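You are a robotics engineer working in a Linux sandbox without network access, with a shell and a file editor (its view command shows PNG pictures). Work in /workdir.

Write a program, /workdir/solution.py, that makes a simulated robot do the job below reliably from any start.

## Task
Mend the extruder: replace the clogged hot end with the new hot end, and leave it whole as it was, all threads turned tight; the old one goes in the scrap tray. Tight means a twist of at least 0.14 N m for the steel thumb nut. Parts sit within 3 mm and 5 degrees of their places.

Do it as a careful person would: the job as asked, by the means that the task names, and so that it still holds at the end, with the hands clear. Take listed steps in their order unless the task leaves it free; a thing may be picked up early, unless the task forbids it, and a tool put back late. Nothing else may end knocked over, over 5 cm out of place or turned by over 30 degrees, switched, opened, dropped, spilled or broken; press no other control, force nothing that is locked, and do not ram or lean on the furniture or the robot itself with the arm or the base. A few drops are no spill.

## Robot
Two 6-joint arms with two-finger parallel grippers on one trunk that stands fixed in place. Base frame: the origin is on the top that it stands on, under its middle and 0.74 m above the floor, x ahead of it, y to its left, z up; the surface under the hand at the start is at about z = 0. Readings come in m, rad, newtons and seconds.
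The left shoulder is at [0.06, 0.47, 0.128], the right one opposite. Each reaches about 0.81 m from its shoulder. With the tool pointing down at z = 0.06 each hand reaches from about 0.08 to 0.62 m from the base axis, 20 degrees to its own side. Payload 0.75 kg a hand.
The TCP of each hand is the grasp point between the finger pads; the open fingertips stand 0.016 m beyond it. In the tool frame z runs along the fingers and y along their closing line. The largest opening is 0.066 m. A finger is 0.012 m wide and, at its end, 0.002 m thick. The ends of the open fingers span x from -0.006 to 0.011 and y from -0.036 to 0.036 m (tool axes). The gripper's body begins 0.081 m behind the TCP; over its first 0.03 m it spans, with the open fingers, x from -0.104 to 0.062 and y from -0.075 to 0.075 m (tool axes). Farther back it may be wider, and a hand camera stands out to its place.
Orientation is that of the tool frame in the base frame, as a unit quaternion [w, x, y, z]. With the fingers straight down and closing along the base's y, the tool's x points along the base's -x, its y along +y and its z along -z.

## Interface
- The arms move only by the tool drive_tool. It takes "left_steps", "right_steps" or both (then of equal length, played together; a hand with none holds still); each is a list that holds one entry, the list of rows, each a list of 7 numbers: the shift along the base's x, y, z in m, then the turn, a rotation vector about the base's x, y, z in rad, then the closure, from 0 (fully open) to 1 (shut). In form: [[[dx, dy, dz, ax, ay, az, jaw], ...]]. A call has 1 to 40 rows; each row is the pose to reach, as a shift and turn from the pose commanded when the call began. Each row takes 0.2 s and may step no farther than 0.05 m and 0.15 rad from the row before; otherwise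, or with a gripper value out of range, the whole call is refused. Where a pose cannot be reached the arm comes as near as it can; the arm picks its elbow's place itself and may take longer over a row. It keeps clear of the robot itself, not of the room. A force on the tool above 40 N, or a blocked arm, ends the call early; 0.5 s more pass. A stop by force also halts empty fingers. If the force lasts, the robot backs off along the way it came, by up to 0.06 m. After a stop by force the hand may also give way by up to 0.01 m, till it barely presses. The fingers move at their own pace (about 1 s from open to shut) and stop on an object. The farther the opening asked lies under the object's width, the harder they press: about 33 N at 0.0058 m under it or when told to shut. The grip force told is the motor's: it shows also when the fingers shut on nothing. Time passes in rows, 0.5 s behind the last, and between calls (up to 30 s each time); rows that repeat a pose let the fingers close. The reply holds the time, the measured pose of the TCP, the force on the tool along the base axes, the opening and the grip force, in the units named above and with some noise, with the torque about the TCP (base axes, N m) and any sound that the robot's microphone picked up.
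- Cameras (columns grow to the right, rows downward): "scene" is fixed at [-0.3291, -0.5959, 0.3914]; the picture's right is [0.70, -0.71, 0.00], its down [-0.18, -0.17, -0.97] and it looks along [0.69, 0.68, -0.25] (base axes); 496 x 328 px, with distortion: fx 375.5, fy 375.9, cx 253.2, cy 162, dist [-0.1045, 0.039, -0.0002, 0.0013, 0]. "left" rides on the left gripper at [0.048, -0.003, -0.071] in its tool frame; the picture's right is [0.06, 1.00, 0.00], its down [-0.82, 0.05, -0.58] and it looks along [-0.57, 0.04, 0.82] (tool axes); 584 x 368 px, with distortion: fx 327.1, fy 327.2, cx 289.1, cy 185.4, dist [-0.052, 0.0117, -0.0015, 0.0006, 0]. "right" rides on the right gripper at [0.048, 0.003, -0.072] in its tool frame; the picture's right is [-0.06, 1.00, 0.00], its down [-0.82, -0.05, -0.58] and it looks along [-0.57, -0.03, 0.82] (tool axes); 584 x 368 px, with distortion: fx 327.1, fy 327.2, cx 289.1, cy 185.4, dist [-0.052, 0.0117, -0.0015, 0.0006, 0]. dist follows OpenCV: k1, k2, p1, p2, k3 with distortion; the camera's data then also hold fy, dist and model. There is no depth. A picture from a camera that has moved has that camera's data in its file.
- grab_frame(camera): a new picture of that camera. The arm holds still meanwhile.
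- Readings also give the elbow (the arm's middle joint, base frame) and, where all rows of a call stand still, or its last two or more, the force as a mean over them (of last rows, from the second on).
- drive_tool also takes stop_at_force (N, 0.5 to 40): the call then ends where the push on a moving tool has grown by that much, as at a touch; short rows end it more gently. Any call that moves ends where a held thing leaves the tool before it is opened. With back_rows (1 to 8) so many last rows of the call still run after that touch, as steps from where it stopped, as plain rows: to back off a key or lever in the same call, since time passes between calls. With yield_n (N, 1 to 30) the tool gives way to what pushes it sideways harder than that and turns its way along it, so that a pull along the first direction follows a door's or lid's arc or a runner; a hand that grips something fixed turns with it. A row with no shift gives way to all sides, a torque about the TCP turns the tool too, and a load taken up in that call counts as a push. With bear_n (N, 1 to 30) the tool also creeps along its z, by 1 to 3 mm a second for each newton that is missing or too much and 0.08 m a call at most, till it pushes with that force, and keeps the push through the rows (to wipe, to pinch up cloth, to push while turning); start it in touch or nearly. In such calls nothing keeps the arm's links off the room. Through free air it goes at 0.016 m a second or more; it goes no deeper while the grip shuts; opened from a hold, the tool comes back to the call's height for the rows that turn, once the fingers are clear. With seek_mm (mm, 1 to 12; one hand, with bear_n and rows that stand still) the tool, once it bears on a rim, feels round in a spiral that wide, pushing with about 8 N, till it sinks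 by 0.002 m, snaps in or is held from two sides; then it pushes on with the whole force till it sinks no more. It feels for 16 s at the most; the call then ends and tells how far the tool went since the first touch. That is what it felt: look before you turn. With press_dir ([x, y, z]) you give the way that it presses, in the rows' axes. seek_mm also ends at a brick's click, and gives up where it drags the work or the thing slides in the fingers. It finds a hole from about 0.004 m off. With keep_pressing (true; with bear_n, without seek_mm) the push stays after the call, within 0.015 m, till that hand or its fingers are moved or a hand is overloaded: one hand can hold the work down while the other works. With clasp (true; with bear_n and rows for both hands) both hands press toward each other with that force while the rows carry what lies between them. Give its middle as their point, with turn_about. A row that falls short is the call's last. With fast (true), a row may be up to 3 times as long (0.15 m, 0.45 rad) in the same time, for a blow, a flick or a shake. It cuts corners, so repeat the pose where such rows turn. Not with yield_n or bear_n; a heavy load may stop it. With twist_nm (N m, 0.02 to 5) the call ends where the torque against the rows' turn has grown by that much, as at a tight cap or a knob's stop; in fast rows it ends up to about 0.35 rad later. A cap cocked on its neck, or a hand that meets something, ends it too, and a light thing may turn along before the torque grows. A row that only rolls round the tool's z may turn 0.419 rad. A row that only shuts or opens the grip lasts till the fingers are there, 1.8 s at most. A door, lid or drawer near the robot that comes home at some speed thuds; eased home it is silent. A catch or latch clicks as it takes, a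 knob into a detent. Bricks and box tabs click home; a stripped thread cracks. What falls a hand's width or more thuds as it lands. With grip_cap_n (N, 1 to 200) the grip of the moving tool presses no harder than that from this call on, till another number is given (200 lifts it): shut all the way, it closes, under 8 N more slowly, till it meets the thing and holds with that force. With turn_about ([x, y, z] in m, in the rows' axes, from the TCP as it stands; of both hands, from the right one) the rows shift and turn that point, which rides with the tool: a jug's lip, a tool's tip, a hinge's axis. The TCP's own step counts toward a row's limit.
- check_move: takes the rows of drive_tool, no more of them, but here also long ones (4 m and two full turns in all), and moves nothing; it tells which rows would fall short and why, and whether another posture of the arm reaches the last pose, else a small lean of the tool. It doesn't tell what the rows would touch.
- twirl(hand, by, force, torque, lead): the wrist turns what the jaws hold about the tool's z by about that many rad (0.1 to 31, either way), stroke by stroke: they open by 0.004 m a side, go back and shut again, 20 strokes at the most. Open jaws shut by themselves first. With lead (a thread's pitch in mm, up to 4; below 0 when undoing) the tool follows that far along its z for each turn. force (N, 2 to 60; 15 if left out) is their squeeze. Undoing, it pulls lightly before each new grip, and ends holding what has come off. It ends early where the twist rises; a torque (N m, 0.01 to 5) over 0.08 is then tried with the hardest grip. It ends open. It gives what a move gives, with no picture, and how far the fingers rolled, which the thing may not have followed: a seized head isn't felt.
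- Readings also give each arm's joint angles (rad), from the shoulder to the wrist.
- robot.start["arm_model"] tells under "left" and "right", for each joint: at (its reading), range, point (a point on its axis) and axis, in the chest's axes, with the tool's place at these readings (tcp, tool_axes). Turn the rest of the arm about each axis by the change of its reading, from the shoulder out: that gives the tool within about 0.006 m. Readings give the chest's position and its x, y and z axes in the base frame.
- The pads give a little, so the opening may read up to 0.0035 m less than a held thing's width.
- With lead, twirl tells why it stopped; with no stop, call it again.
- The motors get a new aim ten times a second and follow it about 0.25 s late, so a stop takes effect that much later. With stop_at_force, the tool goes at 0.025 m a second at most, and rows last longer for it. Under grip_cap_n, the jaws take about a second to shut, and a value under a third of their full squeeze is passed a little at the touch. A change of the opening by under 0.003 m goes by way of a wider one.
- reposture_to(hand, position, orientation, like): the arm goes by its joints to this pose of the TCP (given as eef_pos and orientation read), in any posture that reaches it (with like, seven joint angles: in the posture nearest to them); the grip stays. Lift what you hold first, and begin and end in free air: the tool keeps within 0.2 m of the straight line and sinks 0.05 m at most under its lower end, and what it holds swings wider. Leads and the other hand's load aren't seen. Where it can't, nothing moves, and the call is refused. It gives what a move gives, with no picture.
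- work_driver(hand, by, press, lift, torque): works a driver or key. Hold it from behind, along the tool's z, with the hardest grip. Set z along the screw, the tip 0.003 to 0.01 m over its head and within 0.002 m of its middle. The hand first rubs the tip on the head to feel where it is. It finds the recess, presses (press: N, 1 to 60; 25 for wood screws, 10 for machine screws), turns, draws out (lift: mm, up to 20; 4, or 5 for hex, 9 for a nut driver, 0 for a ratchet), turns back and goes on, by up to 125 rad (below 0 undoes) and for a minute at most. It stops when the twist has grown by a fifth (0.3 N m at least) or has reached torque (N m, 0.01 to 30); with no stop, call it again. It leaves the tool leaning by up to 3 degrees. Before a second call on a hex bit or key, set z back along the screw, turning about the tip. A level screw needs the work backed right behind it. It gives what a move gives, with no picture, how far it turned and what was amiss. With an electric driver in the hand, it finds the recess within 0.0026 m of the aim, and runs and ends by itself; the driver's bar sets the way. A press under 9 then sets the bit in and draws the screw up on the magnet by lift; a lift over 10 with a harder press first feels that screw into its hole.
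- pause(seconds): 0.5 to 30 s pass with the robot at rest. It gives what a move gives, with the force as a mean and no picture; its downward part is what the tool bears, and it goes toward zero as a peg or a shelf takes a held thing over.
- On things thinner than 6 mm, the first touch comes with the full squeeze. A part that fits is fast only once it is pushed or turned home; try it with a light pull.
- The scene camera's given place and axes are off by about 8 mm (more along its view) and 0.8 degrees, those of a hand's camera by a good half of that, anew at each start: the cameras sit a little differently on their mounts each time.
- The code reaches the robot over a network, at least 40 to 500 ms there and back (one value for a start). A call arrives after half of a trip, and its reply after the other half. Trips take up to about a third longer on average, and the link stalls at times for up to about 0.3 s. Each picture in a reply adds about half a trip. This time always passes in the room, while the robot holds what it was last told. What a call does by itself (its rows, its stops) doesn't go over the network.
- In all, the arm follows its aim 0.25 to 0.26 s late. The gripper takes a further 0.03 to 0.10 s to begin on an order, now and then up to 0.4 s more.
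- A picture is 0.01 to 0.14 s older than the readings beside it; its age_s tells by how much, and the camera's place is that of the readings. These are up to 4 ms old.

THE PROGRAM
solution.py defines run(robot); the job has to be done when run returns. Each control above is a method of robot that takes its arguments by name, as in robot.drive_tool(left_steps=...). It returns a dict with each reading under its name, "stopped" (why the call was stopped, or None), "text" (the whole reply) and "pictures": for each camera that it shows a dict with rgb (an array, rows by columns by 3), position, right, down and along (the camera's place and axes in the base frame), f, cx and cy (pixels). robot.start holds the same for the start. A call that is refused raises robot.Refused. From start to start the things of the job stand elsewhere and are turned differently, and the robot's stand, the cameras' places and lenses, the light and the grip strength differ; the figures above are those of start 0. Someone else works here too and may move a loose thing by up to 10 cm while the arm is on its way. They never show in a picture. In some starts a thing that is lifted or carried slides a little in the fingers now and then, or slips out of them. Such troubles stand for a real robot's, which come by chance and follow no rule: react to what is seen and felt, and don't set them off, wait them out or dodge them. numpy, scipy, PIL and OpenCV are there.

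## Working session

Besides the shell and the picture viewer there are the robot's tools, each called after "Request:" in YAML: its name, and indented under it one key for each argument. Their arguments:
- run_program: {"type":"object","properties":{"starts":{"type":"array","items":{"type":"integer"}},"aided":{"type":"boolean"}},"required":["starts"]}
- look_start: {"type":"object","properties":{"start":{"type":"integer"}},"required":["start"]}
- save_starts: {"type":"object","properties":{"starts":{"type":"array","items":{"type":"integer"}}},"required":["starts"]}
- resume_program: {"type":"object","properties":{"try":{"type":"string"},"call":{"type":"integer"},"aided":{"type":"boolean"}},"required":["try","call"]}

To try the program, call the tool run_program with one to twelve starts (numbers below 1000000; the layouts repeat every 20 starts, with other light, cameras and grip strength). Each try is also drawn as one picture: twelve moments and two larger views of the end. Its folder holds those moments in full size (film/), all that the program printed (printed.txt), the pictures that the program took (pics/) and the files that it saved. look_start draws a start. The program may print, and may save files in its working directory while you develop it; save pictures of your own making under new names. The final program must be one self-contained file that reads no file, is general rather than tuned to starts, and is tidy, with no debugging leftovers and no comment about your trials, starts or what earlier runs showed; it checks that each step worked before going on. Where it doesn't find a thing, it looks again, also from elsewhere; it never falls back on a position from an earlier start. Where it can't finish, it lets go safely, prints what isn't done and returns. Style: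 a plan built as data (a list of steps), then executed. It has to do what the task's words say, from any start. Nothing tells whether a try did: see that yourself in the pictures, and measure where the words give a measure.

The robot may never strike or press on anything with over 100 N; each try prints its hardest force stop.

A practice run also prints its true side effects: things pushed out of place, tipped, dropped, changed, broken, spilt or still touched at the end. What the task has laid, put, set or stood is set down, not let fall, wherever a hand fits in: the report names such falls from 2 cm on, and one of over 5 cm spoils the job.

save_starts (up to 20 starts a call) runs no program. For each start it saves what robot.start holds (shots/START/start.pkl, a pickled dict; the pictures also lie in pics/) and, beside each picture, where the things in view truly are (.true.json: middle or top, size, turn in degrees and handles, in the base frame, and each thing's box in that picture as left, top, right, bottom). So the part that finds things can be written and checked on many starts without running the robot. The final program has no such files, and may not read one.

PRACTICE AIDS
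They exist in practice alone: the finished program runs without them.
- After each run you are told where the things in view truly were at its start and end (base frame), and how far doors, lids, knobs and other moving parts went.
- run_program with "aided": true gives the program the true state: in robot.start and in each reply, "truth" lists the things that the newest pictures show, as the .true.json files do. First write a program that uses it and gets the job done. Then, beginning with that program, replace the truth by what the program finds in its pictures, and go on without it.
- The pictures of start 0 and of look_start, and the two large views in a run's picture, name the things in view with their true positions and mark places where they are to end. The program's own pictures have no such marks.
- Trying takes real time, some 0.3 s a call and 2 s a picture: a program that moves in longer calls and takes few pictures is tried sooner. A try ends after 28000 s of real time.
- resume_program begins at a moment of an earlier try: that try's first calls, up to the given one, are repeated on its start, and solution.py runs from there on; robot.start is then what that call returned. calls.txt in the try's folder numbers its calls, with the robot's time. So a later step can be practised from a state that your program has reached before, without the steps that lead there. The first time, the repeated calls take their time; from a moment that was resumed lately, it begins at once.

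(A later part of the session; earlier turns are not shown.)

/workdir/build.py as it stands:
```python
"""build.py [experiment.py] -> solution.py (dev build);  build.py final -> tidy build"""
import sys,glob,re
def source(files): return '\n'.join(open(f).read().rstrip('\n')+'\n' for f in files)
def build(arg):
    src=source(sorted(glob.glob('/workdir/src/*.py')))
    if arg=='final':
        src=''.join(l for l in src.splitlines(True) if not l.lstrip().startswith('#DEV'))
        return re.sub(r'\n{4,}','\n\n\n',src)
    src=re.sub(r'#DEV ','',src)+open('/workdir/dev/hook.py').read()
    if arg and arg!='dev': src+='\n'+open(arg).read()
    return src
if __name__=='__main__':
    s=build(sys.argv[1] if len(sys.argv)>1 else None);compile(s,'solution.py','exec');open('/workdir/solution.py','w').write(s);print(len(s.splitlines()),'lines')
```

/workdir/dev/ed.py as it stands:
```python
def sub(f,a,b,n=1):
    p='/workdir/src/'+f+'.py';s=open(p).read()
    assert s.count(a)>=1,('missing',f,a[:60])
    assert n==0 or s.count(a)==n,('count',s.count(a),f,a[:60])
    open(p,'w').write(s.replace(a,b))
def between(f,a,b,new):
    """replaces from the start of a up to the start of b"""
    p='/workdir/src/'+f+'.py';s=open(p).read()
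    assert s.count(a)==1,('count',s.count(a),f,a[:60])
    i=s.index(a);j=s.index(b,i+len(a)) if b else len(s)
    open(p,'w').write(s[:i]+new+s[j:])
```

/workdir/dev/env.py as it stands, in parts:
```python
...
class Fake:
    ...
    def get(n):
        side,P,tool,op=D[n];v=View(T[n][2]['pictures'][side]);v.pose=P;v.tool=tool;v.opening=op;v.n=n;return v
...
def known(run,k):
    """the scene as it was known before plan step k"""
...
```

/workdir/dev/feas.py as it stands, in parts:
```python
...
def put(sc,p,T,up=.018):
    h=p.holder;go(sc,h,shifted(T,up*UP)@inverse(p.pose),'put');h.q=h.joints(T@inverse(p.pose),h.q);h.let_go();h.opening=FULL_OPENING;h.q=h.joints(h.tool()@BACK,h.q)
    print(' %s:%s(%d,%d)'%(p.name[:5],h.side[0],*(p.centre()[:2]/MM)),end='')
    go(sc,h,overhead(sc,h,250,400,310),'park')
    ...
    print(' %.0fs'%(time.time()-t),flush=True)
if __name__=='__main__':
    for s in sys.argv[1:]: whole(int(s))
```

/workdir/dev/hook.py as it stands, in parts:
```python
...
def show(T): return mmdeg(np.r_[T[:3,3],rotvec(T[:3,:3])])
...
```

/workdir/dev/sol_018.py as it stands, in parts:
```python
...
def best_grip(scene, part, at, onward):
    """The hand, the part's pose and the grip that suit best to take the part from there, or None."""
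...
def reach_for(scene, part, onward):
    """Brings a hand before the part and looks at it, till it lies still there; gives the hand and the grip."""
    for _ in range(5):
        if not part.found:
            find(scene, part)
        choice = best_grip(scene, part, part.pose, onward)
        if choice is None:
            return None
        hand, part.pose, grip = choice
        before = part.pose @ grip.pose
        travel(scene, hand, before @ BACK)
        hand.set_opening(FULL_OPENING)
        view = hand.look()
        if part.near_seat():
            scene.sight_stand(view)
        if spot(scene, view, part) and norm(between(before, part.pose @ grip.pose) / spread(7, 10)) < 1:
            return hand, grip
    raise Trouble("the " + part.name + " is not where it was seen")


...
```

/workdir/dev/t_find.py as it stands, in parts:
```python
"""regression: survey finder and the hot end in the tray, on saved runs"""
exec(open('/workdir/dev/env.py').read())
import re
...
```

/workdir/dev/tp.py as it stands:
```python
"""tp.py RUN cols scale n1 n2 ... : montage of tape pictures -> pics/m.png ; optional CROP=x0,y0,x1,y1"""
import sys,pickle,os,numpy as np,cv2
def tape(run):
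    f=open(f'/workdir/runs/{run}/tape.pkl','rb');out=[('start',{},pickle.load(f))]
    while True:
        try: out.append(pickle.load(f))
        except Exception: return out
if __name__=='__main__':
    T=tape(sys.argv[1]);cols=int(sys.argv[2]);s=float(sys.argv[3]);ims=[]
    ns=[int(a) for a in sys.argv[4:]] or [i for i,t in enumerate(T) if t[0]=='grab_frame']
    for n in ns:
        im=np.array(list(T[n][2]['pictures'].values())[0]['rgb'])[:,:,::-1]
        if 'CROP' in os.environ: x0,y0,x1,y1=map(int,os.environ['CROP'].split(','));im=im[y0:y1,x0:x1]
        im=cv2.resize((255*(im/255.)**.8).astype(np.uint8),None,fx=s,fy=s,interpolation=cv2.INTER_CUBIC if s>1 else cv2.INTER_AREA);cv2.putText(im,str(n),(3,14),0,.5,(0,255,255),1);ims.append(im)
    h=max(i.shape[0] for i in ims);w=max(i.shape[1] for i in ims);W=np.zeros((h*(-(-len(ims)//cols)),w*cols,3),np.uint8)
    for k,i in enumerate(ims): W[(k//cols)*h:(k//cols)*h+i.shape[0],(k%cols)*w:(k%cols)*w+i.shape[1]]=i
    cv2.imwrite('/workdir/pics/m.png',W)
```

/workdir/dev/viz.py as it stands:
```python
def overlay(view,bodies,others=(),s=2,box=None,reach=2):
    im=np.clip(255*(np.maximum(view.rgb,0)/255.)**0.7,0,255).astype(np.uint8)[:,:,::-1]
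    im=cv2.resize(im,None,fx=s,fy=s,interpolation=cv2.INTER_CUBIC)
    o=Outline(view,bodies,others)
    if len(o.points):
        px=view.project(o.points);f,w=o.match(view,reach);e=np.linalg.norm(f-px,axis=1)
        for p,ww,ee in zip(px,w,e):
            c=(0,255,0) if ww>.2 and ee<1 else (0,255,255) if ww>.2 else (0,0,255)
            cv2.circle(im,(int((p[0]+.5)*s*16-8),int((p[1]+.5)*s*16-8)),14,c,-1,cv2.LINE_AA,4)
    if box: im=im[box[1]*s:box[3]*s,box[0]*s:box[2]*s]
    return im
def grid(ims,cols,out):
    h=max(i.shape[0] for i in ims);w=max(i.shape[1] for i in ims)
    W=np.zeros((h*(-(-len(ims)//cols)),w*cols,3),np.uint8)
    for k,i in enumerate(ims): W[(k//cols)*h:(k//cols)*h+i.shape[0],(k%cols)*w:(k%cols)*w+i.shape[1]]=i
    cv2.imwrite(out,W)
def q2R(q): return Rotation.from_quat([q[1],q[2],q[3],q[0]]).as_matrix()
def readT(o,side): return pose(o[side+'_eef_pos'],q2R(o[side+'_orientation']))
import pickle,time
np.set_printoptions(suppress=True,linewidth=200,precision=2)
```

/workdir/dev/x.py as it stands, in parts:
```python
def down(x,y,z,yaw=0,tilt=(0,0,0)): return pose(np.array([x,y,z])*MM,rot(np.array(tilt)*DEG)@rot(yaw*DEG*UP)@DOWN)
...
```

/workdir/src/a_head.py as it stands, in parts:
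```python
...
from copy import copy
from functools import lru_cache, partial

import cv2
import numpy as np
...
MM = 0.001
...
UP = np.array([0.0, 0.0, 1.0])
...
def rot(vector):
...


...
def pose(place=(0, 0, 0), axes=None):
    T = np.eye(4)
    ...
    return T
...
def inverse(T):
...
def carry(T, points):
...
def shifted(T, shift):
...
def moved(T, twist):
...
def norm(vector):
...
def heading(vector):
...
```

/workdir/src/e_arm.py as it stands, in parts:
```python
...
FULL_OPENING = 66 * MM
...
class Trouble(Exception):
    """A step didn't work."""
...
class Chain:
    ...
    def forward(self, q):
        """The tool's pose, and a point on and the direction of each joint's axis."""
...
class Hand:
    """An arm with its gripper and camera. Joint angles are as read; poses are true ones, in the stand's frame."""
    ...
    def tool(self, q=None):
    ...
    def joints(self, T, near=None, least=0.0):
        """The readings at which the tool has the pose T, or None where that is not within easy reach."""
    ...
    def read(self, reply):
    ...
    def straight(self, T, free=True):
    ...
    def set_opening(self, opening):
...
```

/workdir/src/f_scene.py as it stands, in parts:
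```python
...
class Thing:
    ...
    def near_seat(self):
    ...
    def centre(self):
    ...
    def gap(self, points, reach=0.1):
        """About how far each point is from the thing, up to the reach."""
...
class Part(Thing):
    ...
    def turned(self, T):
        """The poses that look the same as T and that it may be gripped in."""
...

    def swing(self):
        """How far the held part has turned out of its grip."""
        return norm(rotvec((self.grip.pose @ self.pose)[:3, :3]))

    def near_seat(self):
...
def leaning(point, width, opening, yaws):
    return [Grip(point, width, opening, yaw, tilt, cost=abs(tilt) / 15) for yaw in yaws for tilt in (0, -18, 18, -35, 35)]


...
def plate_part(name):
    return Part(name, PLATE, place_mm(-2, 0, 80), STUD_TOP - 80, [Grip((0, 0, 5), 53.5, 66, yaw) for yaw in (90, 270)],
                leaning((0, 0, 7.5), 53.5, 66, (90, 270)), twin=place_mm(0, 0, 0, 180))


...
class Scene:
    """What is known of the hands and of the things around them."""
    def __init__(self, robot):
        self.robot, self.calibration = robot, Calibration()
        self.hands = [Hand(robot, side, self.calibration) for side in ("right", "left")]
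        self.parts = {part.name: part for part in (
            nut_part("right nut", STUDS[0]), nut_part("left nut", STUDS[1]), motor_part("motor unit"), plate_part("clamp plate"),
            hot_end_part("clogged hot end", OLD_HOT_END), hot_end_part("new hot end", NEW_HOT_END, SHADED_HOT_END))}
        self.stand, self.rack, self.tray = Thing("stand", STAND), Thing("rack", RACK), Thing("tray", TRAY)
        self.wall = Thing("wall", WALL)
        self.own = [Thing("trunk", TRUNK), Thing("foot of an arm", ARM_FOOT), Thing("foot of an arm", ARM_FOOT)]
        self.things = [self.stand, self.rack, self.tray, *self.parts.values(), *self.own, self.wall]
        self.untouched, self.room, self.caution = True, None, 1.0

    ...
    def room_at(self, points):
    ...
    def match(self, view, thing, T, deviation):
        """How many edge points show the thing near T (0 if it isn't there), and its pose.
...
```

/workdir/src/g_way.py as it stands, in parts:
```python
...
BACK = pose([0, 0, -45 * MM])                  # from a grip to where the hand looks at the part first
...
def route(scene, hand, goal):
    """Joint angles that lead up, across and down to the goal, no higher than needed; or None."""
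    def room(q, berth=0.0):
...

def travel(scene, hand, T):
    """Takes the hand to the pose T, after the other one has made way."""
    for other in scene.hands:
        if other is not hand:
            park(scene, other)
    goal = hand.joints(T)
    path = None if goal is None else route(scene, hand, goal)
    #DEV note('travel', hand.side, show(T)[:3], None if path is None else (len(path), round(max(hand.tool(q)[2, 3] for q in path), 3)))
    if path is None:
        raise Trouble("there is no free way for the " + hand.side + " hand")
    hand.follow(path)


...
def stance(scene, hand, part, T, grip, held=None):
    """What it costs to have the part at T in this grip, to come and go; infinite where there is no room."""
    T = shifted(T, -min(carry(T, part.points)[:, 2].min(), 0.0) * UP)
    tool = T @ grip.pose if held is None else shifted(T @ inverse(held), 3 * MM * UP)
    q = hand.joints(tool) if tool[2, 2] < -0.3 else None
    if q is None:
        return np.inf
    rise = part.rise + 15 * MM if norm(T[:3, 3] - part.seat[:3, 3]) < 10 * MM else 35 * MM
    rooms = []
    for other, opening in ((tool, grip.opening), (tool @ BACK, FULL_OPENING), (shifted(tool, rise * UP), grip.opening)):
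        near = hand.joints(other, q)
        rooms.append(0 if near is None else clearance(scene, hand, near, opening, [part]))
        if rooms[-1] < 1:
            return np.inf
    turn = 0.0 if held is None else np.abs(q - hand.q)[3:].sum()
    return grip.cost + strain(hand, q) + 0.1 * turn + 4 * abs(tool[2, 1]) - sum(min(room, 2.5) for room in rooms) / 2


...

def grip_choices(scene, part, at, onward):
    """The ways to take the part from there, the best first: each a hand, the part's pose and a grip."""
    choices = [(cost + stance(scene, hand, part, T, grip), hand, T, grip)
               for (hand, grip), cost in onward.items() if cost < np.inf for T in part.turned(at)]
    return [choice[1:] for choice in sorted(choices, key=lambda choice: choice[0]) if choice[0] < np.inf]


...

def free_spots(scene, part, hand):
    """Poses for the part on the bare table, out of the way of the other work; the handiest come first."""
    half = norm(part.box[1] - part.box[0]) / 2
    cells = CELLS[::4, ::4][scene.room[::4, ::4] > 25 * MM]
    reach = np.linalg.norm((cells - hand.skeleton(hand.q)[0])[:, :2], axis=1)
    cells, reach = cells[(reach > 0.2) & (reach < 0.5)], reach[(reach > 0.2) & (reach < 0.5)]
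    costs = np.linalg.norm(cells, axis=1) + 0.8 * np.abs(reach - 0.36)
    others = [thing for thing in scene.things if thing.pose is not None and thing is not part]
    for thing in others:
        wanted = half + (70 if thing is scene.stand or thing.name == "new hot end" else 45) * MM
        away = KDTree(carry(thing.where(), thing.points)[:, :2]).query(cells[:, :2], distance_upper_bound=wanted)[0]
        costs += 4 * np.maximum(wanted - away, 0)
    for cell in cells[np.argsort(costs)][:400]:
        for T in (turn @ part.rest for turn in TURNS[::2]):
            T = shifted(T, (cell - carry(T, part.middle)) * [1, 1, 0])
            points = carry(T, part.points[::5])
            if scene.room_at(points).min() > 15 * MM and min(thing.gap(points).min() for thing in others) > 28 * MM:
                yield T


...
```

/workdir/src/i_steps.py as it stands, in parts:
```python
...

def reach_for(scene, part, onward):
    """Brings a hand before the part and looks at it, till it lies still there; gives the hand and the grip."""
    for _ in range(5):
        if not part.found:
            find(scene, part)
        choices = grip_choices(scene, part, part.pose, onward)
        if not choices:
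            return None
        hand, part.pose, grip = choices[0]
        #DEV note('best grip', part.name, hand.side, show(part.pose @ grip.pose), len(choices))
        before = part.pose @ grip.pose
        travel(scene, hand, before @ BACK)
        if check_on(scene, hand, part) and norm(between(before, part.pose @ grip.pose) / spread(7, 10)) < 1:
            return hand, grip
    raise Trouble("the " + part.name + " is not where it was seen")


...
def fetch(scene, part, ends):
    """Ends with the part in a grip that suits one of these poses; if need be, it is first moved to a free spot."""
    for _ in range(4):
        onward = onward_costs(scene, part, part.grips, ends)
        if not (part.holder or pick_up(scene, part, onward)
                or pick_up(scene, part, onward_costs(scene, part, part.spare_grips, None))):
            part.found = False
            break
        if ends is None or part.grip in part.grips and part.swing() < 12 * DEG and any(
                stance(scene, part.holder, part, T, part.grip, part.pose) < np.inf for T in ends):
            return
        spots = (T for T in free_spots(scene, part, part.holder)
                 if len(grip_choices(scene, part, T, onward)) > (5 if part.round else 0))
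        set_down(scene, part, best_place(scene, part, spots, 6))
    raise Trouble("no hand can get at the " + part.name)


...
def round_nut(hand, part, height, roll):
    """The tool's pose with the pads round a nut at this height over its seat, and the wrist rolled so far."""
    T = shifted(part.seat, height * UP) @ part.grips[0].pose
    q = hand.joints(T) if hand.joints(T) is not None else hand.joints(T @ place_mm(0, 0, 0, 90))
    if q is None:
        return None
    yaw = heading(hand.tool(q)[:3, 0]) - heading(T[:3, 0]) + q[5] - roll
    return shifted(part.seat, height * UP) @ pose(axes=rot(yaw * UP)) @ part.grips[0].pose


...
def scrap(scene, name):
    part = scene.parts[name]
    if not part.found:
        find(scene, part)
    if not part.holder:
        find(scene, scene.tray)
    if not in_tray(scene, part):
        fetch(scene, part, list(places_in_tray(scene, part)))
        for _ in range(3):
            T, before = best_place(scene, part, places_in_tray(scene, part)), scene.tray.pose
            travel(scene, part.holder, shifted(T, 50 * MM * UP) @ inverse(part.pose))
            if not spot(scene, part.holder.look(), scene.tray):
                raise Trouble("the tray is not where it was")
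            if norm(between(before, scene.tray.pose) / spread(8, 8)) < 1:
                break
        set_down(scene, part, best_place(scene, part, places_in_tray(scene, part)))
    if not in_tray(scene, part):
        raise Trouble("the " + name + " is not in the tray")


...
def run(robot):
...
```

View /workdir/pics/m.png

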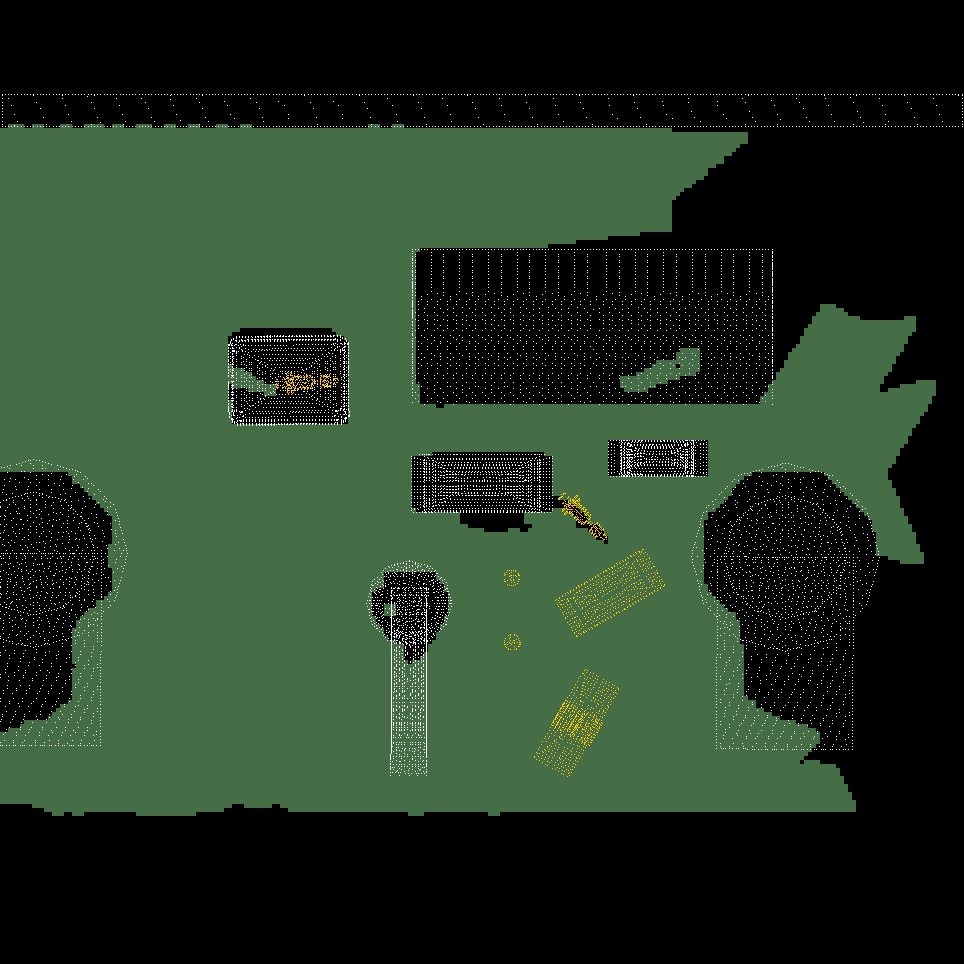

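```bash
cd /workdir && cat > /tmp/e.py <<'E'
import sys;sys.path.insert(0,'dev')
from ed import *
sub('g_way','''def travel(scene, hand, T):''','''def has_way(scene, hand, T):
    goal = hand.joints(T)
    return goal is not None and route(scene, hand, goal) is not None


def travel(scene, hand, T):''')
between('g_way','''def grip_choices(''','''def free_spots(''','''def best_grip(scene, part, at, onward, fewest=1):
    """The best way to take the part from there: a hand, the part's pose and a grip. None if there are too few."""
    choices = [(cost + stance(scene, hand, part, T, grip), hand, T, grip)
               for (hand, grip), cost in onward.items() if cost < np.inf for T in part.turned(at)]
    choices = [choice[1:] for choice in sorted(choices, key=lambda choice: choice[0]) if choice[0] < np.inf]
    tried = []
    for hand, T, grip in choices if len(choices) >= fewest else []:
        tried.append(hand)
        if tried.count(hand) <= 5 and has_way(scene, hand, T @ grip.pose @ BACK):
            return hand, T, grip
    return None


def best_place(scene, part, poses, enough=60):
    """Of the first of these poses that the held part can be brought to, the one that suits best."""
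    choices = ((stance(scene, part.holder, part, T, part.grip, part.pose), T) for T in poses)
    choices = (choice for choice in choices if choice[0] < np.inf)
    for _ in range(4):
        for _, T in sorted(islice(choices, enough), key=lambda choice: choice[0])[:4]:
            if has_way(scene, part.holder, shifted(T, part.headroom(T) * UP) @ inverse(part.pose)):
                return T
    raise Trouble("there is no room to put the " + part.name)


''')
sub('g_way','''    rise = part.rise + 15 * MM if norm(T[:3, 3] - part.seat[:3, 3]) < 10 * MM else 35 * MM
''','')
sub('g_way','''    for other, opening in ((tool, grip.opening), (tool @ BACK, FULL_OPENING), (shifted(tool, rise * UP), grip.opening)):
''','''    above = shifted(tool, part.headroom(T) * UP)
    for other, opening in ((tool, grip.opening), (tool @ BACK, FULL_OPENING), (above, grip.opening)):
''')
sub('f_scene','''    def swing(self):''','''    def headroom(self, T):
        """How far above the pose T it is brought before it is lowered there."""
        return self.rise + 15 * MM if norm(T[:3, 3] - self.seat[:3, 3]) < 10 * MM else 35 * MM

    def swing(self):''')
sub('a_head','from functools import lru_cache, partial\n','from functools import lru_cache, partial\nfrom itertools import islice\n')
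sub('h_looking','''    q = hand.joints(T)
    if q is None or route(scene, hand, q) is None:
        return None
''','''    if not has_way(scene, hand, T):
        return None
''')
sub('i_steps','''        choices = grip_choices(scene, part, part.pose, onward)
        if not choices:
            return None
        hand, part.pose, grip = choices[0]
        #DEV note('best grip', part.name, hand.side, show(part.pose @ grip.pose), len(choices))
''','''        choice = best_grip(scene, part, part.pose, onward)
        if choice is None:
            return None
        hand, part.pose, grip = choice
        #DEV note('best grip', part.name, hand.side, show(part.pose @ grip.pose))
''')
sub('i_steps','''        spots = (T for T in free_spots(scene, part, part.holder)
                 if len(grip_choices(scene, part, T, onward)) > (5 if part.round else 0))
''','''        spots = (T for T in free_spots(scene, part, part.holder) if best_grip(scene, part, T, onward, 6 if part.round else 1))
''')
E
python /tmp/e.py && cat > dev/dry.py <<'E'
"""dry.py SEED0 N RUN..: the real planner on the real maps, without vision or physics, with random moves of loose things"""
exec(open('/workdir/dev/env.py').read())
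import os,traceback
V=os.environ.get('V');PM=float(os.environ.get('PM',0.3))
LOG=[]
def note(*a):
    if V and a[0] not in ('   settle','   creep'): print(*a)
def keep(*a): pass
def report(action,trouble,n):
    LOG.append('T:'+str(trouble)[:60])
    if V or not isinstance(trouble,Trouble): print('TROUBLE',action.__name__,trouble);traceback.print_exc() if not isinstance(trouble,Trouble) else 0
def _send(self,aims,closure=None,**o):
    self.closure,self.parked=self.closure if closure is None else closure,False
    self.aim=self.q=aims[-1];self.sag=np.zeros(6);self.commanded=self.chain.forward(self.q)[0];self.force=np.zeros(3)
    if closure is not None: self.opening=FULL_OPENING*(1-closure)
    self.robot.n+=1
    return True
Hand.send=_send
Hand.look=lambda self: None
_creep=Hand.creep
def creep(self,T,slack=0,step=0):
    p=self.load
    if p:
        low=carry(T@p.pose,p.points)[:,2].min();P=T@p.pose
        floor=p.seat[2,3]-P[2,3] if norm((P-p.seat)[:2,3])<8*MM else -low+(4*MM if 'clog' in p.name else 0)
        if floor>0: self.straight(shifted(T,floor*UP));return floor
    self.straight(T);return 0.0
Hand.creep=creep
Hand.lean=lambda self,rise:(self.straight(shifted(self.tool(),rise*UP)),0.0)[1]
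def close_on(hand,part,grip): hand.set_opening(0);hand.opening=grip.width
def look_in_hand(*a): return True
Scene.sight_stand=lambda *a: True
def comes_off(hand): return SC.step<6
def screw_down(hand,part,h): part.pose=part.seat;return True
def find(scene,thing): thing.found=True
def disturb(scene,part):
    if part.near_seat() or part in scene.moved or part.name.startswith('clog') or scene.step in(4,5,6,7) and part is not scene.tray: return
    scene.moved.append(part)
    if RNG.random()>PM: return
    for _ in range(200):
        a,d=RNG.uniform(0,7),RNG.uniform(.04,.1);T=shifted(part.pose,d*np.array([np.cos(a),np.sin(a),0]));P=carry(T,part.points[::3])
        if scene.room_at(P).min()>0 or part is scene.tray or part.name=='new hot end':
            if min(t.gap(P).min() for t in scene.things if t is not part and t.pose is not None and not t.holder)>10*MM and P[:,0].min()>-.4:
                part.pose=T;LOG.append('moved %s (%d,%d)'%(part.name[:5],*(part.centre()[:2]/MM)));return
def check_on(scene,hand,part):
    hand.set_opening(FULL_OPENING)
    if part.near_seat(): part.pose=part.seat@pose(axes=rot(part.round*heading(part.pose[:3,0])*UP))
    elif sys._getframe(1).f_code.co_name=='reach_for': disturb(scene,part)
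    else: LOG.append('%s:%s(%d,%d)'%(part.name[:5],hand.side[0],*(part.centre()[:2]/MM)))
    return True
def spot(scene,view,thing): disturb(scene,thing);return True
def dry(r,seed):
    global SC,RNG
    SC=sc=known(r,4);RNG=np.random.default_rng(seed);sc.moved=[];sc.robot.n=0;LOG.clear();t=time.time()
    if sc.wall.pose is None: sc.wall.pose=pose([.435,0,0])
    for h in sc.hands: h.commanded=h.chain.forward(h.q)[0];h.aim=h.q;h.force=np.zeros(3)
    def marked(k,f):
        def g(scene,*a): scene.step=k;return f(scene,*a)
        g.__name__=f.__name__;return g
    G=globals();full=G['PLAN'];G['PLAN']=[(p[0],marked(k,p[1]),*p[2:]) for k,p in enumerate(full)][4:];S=G['Scene'];G['Scene']=lambda robot: sc;G['Tape']=lambda r:r
    out=[];G['print']=print if V else lambda *a,**k: out.append(' '.join(map(str,a)))
    try: run(sc.robot)
    finally: G['PLAN']=full;G['Scene']=S;del G['print']
    ok='mended' in ''.join(out[-1:]);tr=[l for l in LOG if l[0]=='T']
    print(r,seed,'ok' if ok else 'FAIL','%ds'%(time.time()-t),len(tr),' '.join(LOG) if (tr or not ok or os.environ.get('A')) else '',[o[:200] for o in out[:-1]] or '',flush=True)
if __name__=='__main__':
    for k in range(int(sys.argv[2])):
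        for r in sys.argv[3:]: dry(r,int(sys.argv[1])+k)
E
A=1 PM=0 OMP_NUM_THREADS=1 python dev/dry.py 0 1 034_start63 2>&1 | tail -20
```

```text
034_start63 0 ok 112s 0 right:r(-139,-40) left :r(-219,-40) motor:r(-319,-120) clamp:r(-159,-160) clogg:r(130,258) new h:r(-379,-220) 
```

```bash
cd /workdir && A=1 PM=0 OMP_NUM_THREADS=1 python -m cProfile -o /tmp/p.out dev/dry.py 0 1 034_start63 2>&1 | tail -3; python -c "
import pstats;pstats.Stats('/tmp/p.out').sort_stats('cumtime').print_stats(28)" | cut -c1-140 | tail -34; for d in runs/0{2,3}*; do [ -f $d/known04.pkl ] && echo -n "$(basename $d):$(( ${d##*start} % 20 )) "; done
```

```text
034_start63 0 ok 127s 0 right:r(-139,-40) left :r(-219,-40) motor:r(-319,-120) clamp:r(-159,-160) clogg:r(130,258) new h:r(-379,-220) 
   Ordered by: cumulative time
   List reduced from 2398 to 28 due to restriction <28>

   ncalls  tottime  percall  cumtime  percall filename:lineno(function)
    382/1    0.015    0.000  131.982  131.982 {built-in method builtins.exec}
        1    0.000    0.000  131.982  131.982 dev/dry.py:1(<module>)
        1    0.001    0.001  130.518  130.518 dev/dry.py:52(dry)
        1    0.000    0.000  127.980  127.980 sol:1959(run)
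       11    0.000    0.000  127.980   11.635 sol:1943(safely)
       11    0.000    0.000  127.980   11.635 dev/dry.py:58(g)
       10    0.000    0.000  101.596   10.160 sol:1633(fetch)
        3    0.000    0.000   87.000   29.000 sol:1869(put_on)
       24    0.021    0.001   80.479    3.353 sol:1317(best_grip)
       61    0.044    0.001   80.343    1.317 sol:1228(route)
    15473    5.362    0.000   76.337    0.005 sol:1206(clearance)
       10    0.000    0.000   71.433    7.143 sol:1330(best_place)
195650/105762    0.200    0.000   63.614    0.001 {built-in method builtins.sorted}
       91    0.001    0.000   63.502    0.698 sol:1333(<genexpr>)
      331    0.003    0.000   63.501    0.192 sol:1332(<genexpr>)
    12894    0.112    0.000   62.383    0.005 sol:1230(room)
       37    0.001    0.000   62.133    1.679 sol:1253(has_way)
     2113    0.033    0.000   57.630    0.027 {built-in method builtins.all}
       10    0.000    0.000   57.564    5.756 sol:1644(<genexpr>)
   206060   12.749    0.000   54.188    0.000 sol:881(gap)
     1710    0.069    0.000   50.517    0.030 sol:1233(leg)
    14254    0.279    0.000   45.857    0.003 sol:665(joints)
     5466    0.166    0.000   44.623    0.008 sol:1293(stance)
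    14676    2.007    0.000   43.094    0.003 sol:546(solve)
       10    0.001    0.000   30.517    3.052 sol:1577(pick_up)
       10    0.001    0.000   30.225    3.023 sol:1560(reach_for)
     6666    0.041    0.000   29.392    0.004 sol:1248(<genexpr>)
     7364    0.037    0.000   28.207    0.004 sol:1239(<genexpr>)


030_start40:0 030_start41:1 030_start42:2 030_start43:3 030_start45:5 030_start46:6 032_start44:4 032_start47:7 032_start48:8 032_start49:9 032_start50:10 032_start62:2 033_start51:11 033_start52:12 033_start54:14 033_start55:15 033_start56:16 034_start53:13 034_start54:14 034_start57:17 034_start58:18 034_start59:19 034_start63:3 
```

```bash
cd /workdir && python - <<'E'
import sys;sys.path.insert(0,'dev')
from ed import *
between('g_way','''            if up and down:
''','''    return None


def has_way''','''            if not (up and down):
                break
            far = norm(hand.tool(up[-1])[:3, 3] - hand.tool(down[-1])[:3, 3])
            across = np.linspace(up[-1], down[-1], 2 + int(max(far / 0.02, np.abs(down[-1] - up[-1]).max() / 0.12)))
            if all(room(q, berth) >= 1 for q in across):
                return up[1:] + list(across[1:]) + down[-2::-1]
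''')
E
export OMP_NUM_THREADS=1 PM=0.6
(python dev/dry.py 1 2 030_start40 030_start41 032_start62 034_start63 032_start44 030_start45 030_start46 032_start47 032_start48 032_start49 > /tmp/d0.txt 2>&1 &
python dev/dry.py 1 2 032_start50 033_start51 033_start52 034_start53 034_start54 033_start55 033_start56 034_start57 034_start58 034_start59 > /tmp/d1.txt 2>&1; wait); cat /tmp/d0.txt /tmp/d1.txt | cut -c1-600
```

```text
Still running in the background as job /tmp/bash_jobs.1000/d8f6e134549f (pid 9471).
```

```bash
cat /tmp/d0.txt /tmp/d1.txt | cut -c1-700
```

```text
030_start40 1 ok 50s 0  
030_start41 1 ok 39s 0  
032_start62 1 ok 93s 2 right:r(-139,-80) left :l(-100,160) motor:r(-259,-120) clamp:r(139,-380) moved tray (50,307) clogg:l(51,329) T:no hand can get at the new hot end T:no hand can get at the new hot end new h:r(-100,-180) moved clamp (223,-363) moved motor (-318,-55) moved right (-188,-81) moved left  (-91,215) 
034_start63 1 ok 152s 8 right:r(-139,-40) left :r(-219,-40) motor:r(-319,-120) clamp:r(-159,-160) moved tray (175,253) T:there is no free way for the right hand T:the right arm cannot move straight there T:the right arm cannot move straight there T:there is no free way for the right hand T:the right arm cannot move straight there T:the right arm cannot move straight there clogg:r(175,275) new h:r(-379,-220) moved clamp (-177,-113) moved right (-86,16) T:no hand can get at the right nut T:no hand can get at the right nut right:r(-120,-39) 
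032_start44 1 ok 35s 0  
030_start45 1 ok 173s 0  
030_start46 1 ok 30s 0  
032_start47 1 ok 25s 0  
032_start48 1 ok 37s 0  
032_start49 1 ok 28s 0  
030_start40 2 ok 19s 0  
030_start41 2 ok 24s 0  
032_start62 2 FAIL 82s 9 right:r(-139,-80) left :l(-100,160) motor:r(-259,-120) clamp:r(139,-380) moved tray (66,335) clogg:l(66,357) T:no hand can get at the new hot end T:no hand can get at the new hot end new h:r(-100,-180) moved clamp (192,-358) moved right (-107,-22) T:no hand can get at the right nut T:no hand can get at the right nut T:no hand can get at the right nut T:no hand can get at the right nut T:no hand can get at the right nut T:no hand can get at the right nut T:no hand can get at the right nut 
034_start63 2 ok 296s 3 right:r(-139,-40) left :r(-219,-40) motor:r(-319,-120) clamp:r(-159,-160) moved tray (86,313) T:there is no room to put the clogged hot end clogg:r(-299,-20) T:there is no room to put the clogged hot end T:there is no free way for the right hand clogg:r(-299,-20) clogg:r(86,313) moved new h (-91,-107) new h:r(-379,-220) moved clamp (-157,-114) moved motor (-306,-186) 
032_start44 2 ok 46s 0  
030_start45 2 ok 89s 0  
030_start46 2 ok 34s 0  
032_start47 2 ok 24s 0  
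032_start48 2 ok 41s 0  
032_start49 2 ok 24s 0  
032_start50 1 ok 54s 0  
033_start51 1 ok 39s 0  
033_start52 1 ok 36s 0  
034_start53 1 ok 41s 0  
034_start54 1 ok 58s 0  
033_start55 1 ok 57s 0  
033_start56 1 ok 47s 0  
034_start57 1 ok 68s 0  
034_start58 1 ok 33s 0  
034_start59 1 FAIL 18s 7 right:r(-140,-40) left :r(-140,39) motor:r(-259,-100) clamp:r(-100,-180) moved tray (158,290) clogg:l(154,268) moved clamp (-57,-220) T:no hand can get at the clamp plate T:no hand can get at the clamp plate T:no hand can get at the clamp plate T:no hand can get at the clamp plate T:no hand can get at the clamp plate T:no hand can get at the clamp plate T:no hand can get at the clamp plate 
032_start50 2 ok 52s 0  
033_start51 2 ok 57s 0  
033_start52 2 ok 18s 0  
034_start53 2 ok 24s 0  
034_start54 2 ok 152s 3 right:r(-119,-40) left :r(-199,-40) motor:r(-299,-120) clamp:r(199,-240) moved tray (39,338) T:there is no room to put the clogged hot end clogg:r(-119,-120) clogg:r(39,338) new h:r(139,-120) moved clamp (252,-218) moved right (-87,17) T:no hand can get at the right nut T:no hand can get at the right nut right:r(-120,-40) 
033_start55 2 ok 64s 0  
033_start56 2 ok 63s 0  
034_start57 2 ok 59s 0  
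034_start58 2 ok 26s 0  
034_start59 2 ok 23s 0  
```

```bash
cd /workdir && grep -H "TROUBLE" runs/01[89]*/log.txt runs/02*/log.txt runs/03*/log.txt 2>/dev/null | sed 's/runs\///; s/\/log.txt:TROUBLE//' | cut -c1-110 | uniq -c | grep -i "slip\|left the\|not where\|not in sight\|haven't"; echo; for d in runs/03[0-4]*; do python - $d <<'E'
import sys,re,numpy as np
d=sys.argv[1];L=open(d+'/log.txt').read().split('\n') if __import__('os').path.exists(d+'/log.txt') else []
out=[];last={};lastgrip=None
for l in L:
    m=re.match(r'in hand (.*?) \[(.*)\]',l)
    if m:
        v=np.array(m.group(2).split(),float)
        if m.group(1) in last and (np.abs(v-last[m.group(1)])[:3].max()>1.6 or np.abs(v-last[m.group(1)])[3:].max()>3): out.append('slide %s %s'%(m.group(1)[:9],(v-last[m.group(1)]).round(0)))
        last[m.group(1)]=v
    if l.startswith(('best grip','=====')): last={}
    m=re.match(r'best grip (.*?) (left|right) \[(.*?)\]',l)
    if m:
        v=np.array(m.group(3).split(),float)[:3]
        if lastgrip and lastgrip[0]==m.group(1) and np.linalg.norm(v-lastgrip[1])>15: out.append('moved %s %.0f'%(m.group(1)[:9],np.linalg.norm(v-lastgrip[1])))
        lastgrip=(m.group(1),v)
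    if l.startswith(('in hand','=====')): lastgrip=None
print(d[5:],'; '.join(out)[:260])
E
done
```

```text
      1 018_start12 scrap the fingers haven't got the clogged hot end
      3 018_start12 put_on the fingers haven't got the new hot end
      1 019_start29 put_on the fingers haven't got the motor unit
      1 032_start44 put_on the left arm stopped: stopped in row 8 (left hand): the held thing left the tool; the comma
      1 032_start44 get_clear the clamp plate slipped out of the fingers
      2 033_start51 scrap the tray is not where it was

030_start40 
030_start41 slide motor uni [-2.  0.  3. -0. -4. -0.]; slide clamp pla [-0.  0.  2. -0. -0. -0.]
030_start42 
030_start43 slide clamp pla [ -5.  -0.  -2.  -0. -17.  -0.]
030_start45 slide clamp pla [ 2. -0. -1.  1. 14.  0.]
030_start46 
031_start46 
032_start44 slide clamp pla [ 1.  0.  7. -0.  3. -0.]; slide new hot e [-0. -0. -2.  0. -4.  0.]; moved clamp pla 90
032_start47 
032_start48 
032_start49 
032_start50 
032_start62 
033_start51 slide right nut [-1.  0.  1. -0. -4.  0.]
033_start52 slide motor uni [-1.  0.  2. -0.  0. -0.]; slide motor uni [ 2. -0.  0.  0.  3.  0.]
033_start53 
033_start54 moved clamp pla 65; slide clamp pla [ 4. -1.  1.  3. 12.  4.]; slide clamp pla [-4.  1. -4. -2. -9. -3.]; slide clamp pla [-0. -1.  3. -1.  9.  3.]; slide clamp pla [-1.  1. -3.  1. -8. -3.]; slide clamp pla [ 0. -1.  3. -0.  8.  3.]; slide clamp pla [-1.  1. 
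033_start55 
033_start56 slide new hot e [ 0. -0.  2.  0.  4.  0.]
034_start53 slide clamp pla [ 0. -0.  5.  0.  0.  0.]; slide motor uni [ 2. -0.  2.  0.  3. -0.]
034_start54 slide clogged h [ 1.  0.  2. -0.  6. -0.]
034_start57 slide new hot e [ 1. -0.  1.  0.  5.  0.]; moved clamp pla 51; slide clamp pla [ 0. -0.  7.  0.  0.  0.]
034_start58 slide clamp pla [ 0.  0.  3. -0.  1. -0.]
034_start59 
034_start63 
```

```bash
cd /workdir && for r in 032_start44 034_start57 034_start53; do echo "--- $r"; grep -n "=====\|in hand clamp\|best grip clamp\|TROUBLE\|set down clamp\|enter clamp\|travel" runs/$r/log.txt | awk '/take off the clamp/,/===== lay/ {print} /put on the clamp/,/put on the motor/ {print}' | cut -c1-130; done
```

```text
--- 032_start44
469:===== take off the clamp plate 239
470:best grip clamp plate left [ -2.    -2.5   99.   127.28 127.28   0.  ] 4
471:travel left [ -2.   -2.5 144. ] (29, np.float64(0.21))
525:in hand clamp plate [-0.75 -0.08 -0.28  0.3  -0.47 -0.1 ]
526:travel left [160.93 298.34  36.71] (30, np.float64(0.167))
532:in hand clamp plate [-0.08 -0.04  6.54 -0.01  2.06 -0.11]
542:set down clamp plate height 0.4
549:===== lay the clogged hot end in the scrap tray 274
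843:===== put on the clamp plate 406
845:best grip clamp plate left [ 162.46  296.66   20.07  -90.05 -155.63   -0.34] 2
846:travel left [162.5  296.44  65.07] (29, np.float64(0.165))
856:best grip clamp plate left [ 223.9   231.15   20.24 -155.29   90.83    0.13] 1
857:travel left [223.91 231.05  65.24] (31, np.float64(0.089))
896:in hand clamp plate [ 0.34 -0.05  1.11  0.51 -0.07  0.08]
897:travel left [ -1.87   2.87 184.6 ] (29, np.float64(0.19))
899:TROUBLE put_on the left arm stopped: stopped in row 8 (left hand): the held thing left the tool; the commanded pose is now the
901:TROUBLE get_clear the clamp plate slipped out of the fingers
905:travel left [162.7  299.08 236.85] (26, np.float64(0.237))
917:best grip clamp plate left [227.15 230.43  18.67 155.62 -90.42  -0.  ] 1
918:travel left [227.16 230.44  63.67] (30, np.float64(0.237))
959:in hand clamp plate [-0.52  0.   -0.12 -0.16  0.13 -0.07]
960:travel left [ -2.05   1.93 184.43] (28, np.float64(0.189))
967:in hand clamp plate [-0.85  0.    0.02 -0.35  0.17 -0.06]
978:in hand clamp plate [-0.82 -0.01 -0.03 -0.16  0.19 -0.08]
987:enter clamp plate (0, 0) [ 0.15 -0.12 22.14  0.64  0.29  0.13]
1010:===== put on the motor unit 474
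--- 034_start57
470:===== take off the clamp plate 241
471:best grip clamp plate right [  -2.      2.5    99.    127.28 -127.28   -0.  ] 4
472:travel right [ -2.    2.5 144. ] (30, np.float64(0.225))
521:in hand clamp plate [-0.64 -0.04  1.01 -0.01 -0.21  0.12]
522:travel right [ 241.65 -319.     38.01] (52, np.float64(0.319))
529:in hand clamp plate [-0.57  0.01  0.91  0.11 -0.2   0.04]
541:set down clamp plate height -0.2
548:===== lay the clogged hot end in the scrap tray 276
856:===== put on the clamp plate 420
858:best grip clamp plate right [ 244.93 -318.69   19.47   45.45 -174.02    0.37] 2
860:travel right [ 244.99 -318.48   64.47] (15, np.float64(0.302))
869:best grip clamp plate right [ 290.44 -342.55   19.11  -48.63  173.27   -1.36] 2
870:travel right [ 290.23 -341.91   64.1 ] (7, np.float64(0.086))
911:in hand clamp plate [-0.24  0.02  0.08 -0.1  -0.32  0.05]
912:travel right [ -2.02   2.37 184.23] (51, np.float64(0.319))
920:in hand clamp plate [-0.1  -0.05  7.11  0.06  0.14  0.24]
933:in hand clamp plate [-0.19 -0.07  7.12  0.14  0.2   0.23]
954:enter clamp plate (0, 0) [-0.19 -0.04 19.95 -1.34  0.47 -0.03]
975:===== put on the motor unit 469
--- 034_start53
454:===== take off the clamp plate 234
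455:best grip clamp plate right [  -2.      2.5    99.    127.28 -127.28   -0.  ] 2
456:travel right [ -2.    2.5 144. ] (15, np.float64(0.144))
502:in hand clamp plate [ 0.12 -0.03  0.92 -0.07  0.38 -0.14]
503:travel right [   1.2  -397.83   37.94] (32, np.float64(0.179))
509:in hand clamp plate [ 0.31 -0.04  6.15 -0.02  0.6   0.13]
523:set down clamp plate height -1.6
530:===== lay the clogged hot end in the scrap tray 267
773:===== put on the clamp plate 371
775:best grip clamp plate right [   3.92 -398.29   18.39   89.78 -155.66    0.52] 2
776:travel right [   4.   -397.94   63.39] (28, np.float64(0.138))
826:in hand clamp plate [-0.25 -0.01 -1.01  0.07 -0.45  0.07]
827:travel right [ -2.     2.39 184.  ] (26, np.float64(0.184))
834:in hand clamp plate [-0.29 -0.02 -0.88  0.19 -0.52  0.12]
845:in hand clamp plate [-0.32 -0.05 -0.96  0.1  -0.42  0.08]
852:enter clamp plate (0, 0) [-0.39  0.19 22.62 -0.72  0.51 -0.02]
875:===== put on the motor unit 414
```

```bash
cd /workdir && ls runs/034_start57 runs/034_start57/film && cat > /tmp/e.py <<'E'
import sys;sys.path.insert(0,'dev')
from ed import *
sub('f_scene','''                leaning((0, 0, 7.5), 53.5, 66, (90, 270)), twin''','''                [grip for y in (0, -35, 35) for grip in leaning((0, y, 7.5), 53.5, 66, (90, 270))], twin''')
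sub('f_scene','''cost=abs(tilt) / 15) for yaw''','''cost=abs(tilt) / 15 + abs(point[1]) / 20) for yaw''')
sub('f_scene','else 35 * MM\n\n    def swing','else 42 * MM\n\n    def swing')
sub('i_steps','shifted(T, 50 * MM * UP) @ inverse(part.pose))','shifted(T, part.headroom(T) * UP) @ inverse(part.pose))')
E
python /tmp/e.py && python - <<'E'
s=open('/workdir/dev/dry.py').read()
s=s.replace("SC=sc=known(r,4);","K0,K1=map(int,os.environ.get('K','4,15').split(','));SC=sc=known(r,K0);").replace("enumerate(full)][4:]","enumerate(full)][K0:K1]")
open('/workdir/dev/dry.py','w').write(s)
E
export OMP_NUM_THREADS=1 PM=1 K=10,11
(timeout 560 python dev/dry.py 1 8 030_start40 030_start41 032_start62 030_start43 032_start44 030_start45 030_start46 032_start47 032_start48 032_start49 > /tmp/d0.txt 2>&1 &
timeout 560 python dev/dry.py 1 8 032_start50 033_start51 033_start52 034_start53 034_start54 033_start55 033_start56 034_start57 034_start58 034_start59 > /tmp/d1.txt 2>&1; wait); cat /tmp/d0.txt /tmp/d1.txt | wc -l;  cat /tmp/d0.txt /tmp/d1.txt | grep "T:\|FAIL\|Error" | cut -c1-300
```

```text
runs/034_start57:
calls.txt
film
film.png
known00.pkl
known01.pkl
known02.pkl
known03.pkl
known04.pkl
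known05.pkl
known06.pkl
known07.pkl
known08.pkl
known09.pkl
known10.pkl
known11.pkl
known12.pkl
known13.pkl
known14.pkl
log.txt
pics
printed.txt
solution.py
tape.pkl
views.pkl

runs/034_start57/film:
00_0s.png
01_40s.png
02_97s.png
03_152s.png
04_241s.png
05_378s.png
06_528s.png
07_817s.png
08_954s.png
09_1118s.png
10_1389s.png
11_1607s.png
108
033_start56 5 ok 7s 2 moved clamp (-61,-220) T:no hand can get at the clamp plate T:no hand can get at the clamp plate clamp:r(-120,-180) 
034_start59 5 FAIL 2s 7 moved clamp (-42,-221) T:no hand can get at the clamp plate T:no hand can get at the clamp plate T:no hand can get at the clamp plate T:no hand can get at the clamp plate T:no hand can get at the clamp plate T:no hand can get at the clamp plate T:no hand can get at the clamp 
033_start56 7 ok 3s 2 moved clamp (-32,-178) T:no hand can get at the clamp plate T:no hand can get at the clamp plate clamp:r(-120,-180) 
```

```bash
cd /workdir && cat > dev/ends.py <<'E'
"""ends.py RUNPREFIX.. -> pics/m.png: the last film frame of each try, with what changed since the first in magenta"""
import sys,glob,cv2,numpy as np
ims=[]
for d in sorted(sum((glob.glob(f'/workdir/runs/{p}*') for p in sys.argv[1:]),[])):
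    f=sorted(glob.glob(d+'/film/*.png'));a,b=cv2.imread(f[0]),cv2.imread(f[-1])
    diff=np.abs(a.astype(int)-b).max(2)>45;im=b.copy();im[diff]=(0.5*im[diff]+[127,0,127]).astype(np.uint8)
    im=cv2.resize(im,None,fx=440/im.shape[1],fy=440/im.shape[1],interpolation=cv2.INTER_AREA);cv2.putText(im,d.split('/')[-1],(4,im.shape[0]-6),0,.5,(0,255,255),1);ims.append(im)
while len(ims)%4: ims.append(ims[0]*0)
cv2.imwrite('/workdir/pics/m.png',np.vstack([np.hstack(ims[i:i+4]) for i in range(0,len(ims),4)]))
E
python dev/ends.py 033 034
```

```text
(no output)
```

View /workdir/pics/m.png

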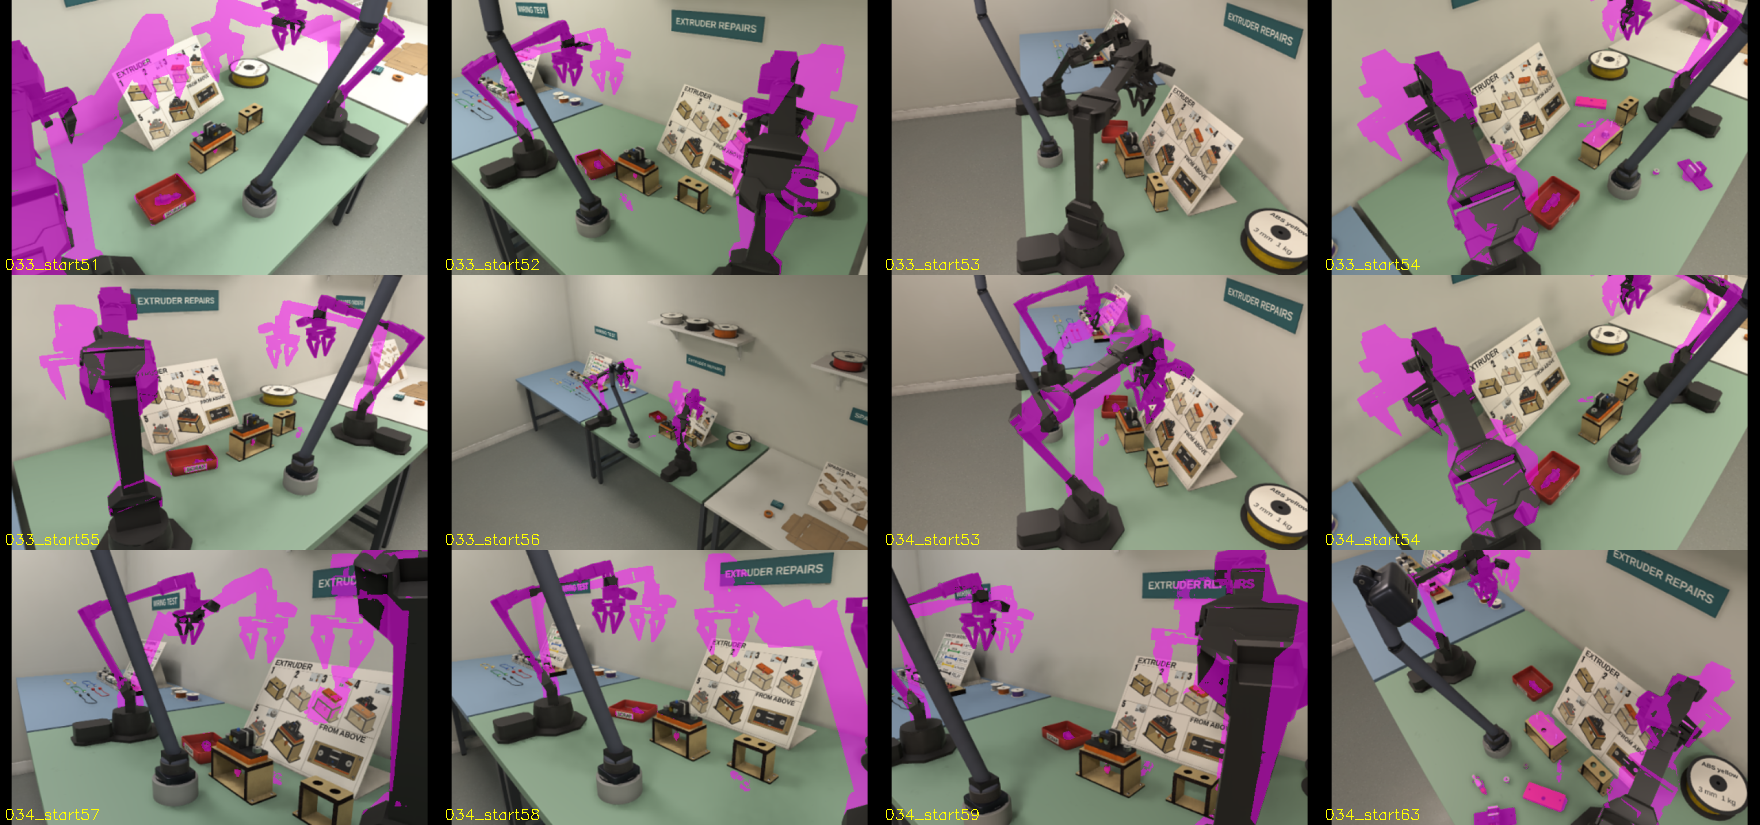

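```bash
cd /workdir; python build.py dev
```

```text
2022 lines
```

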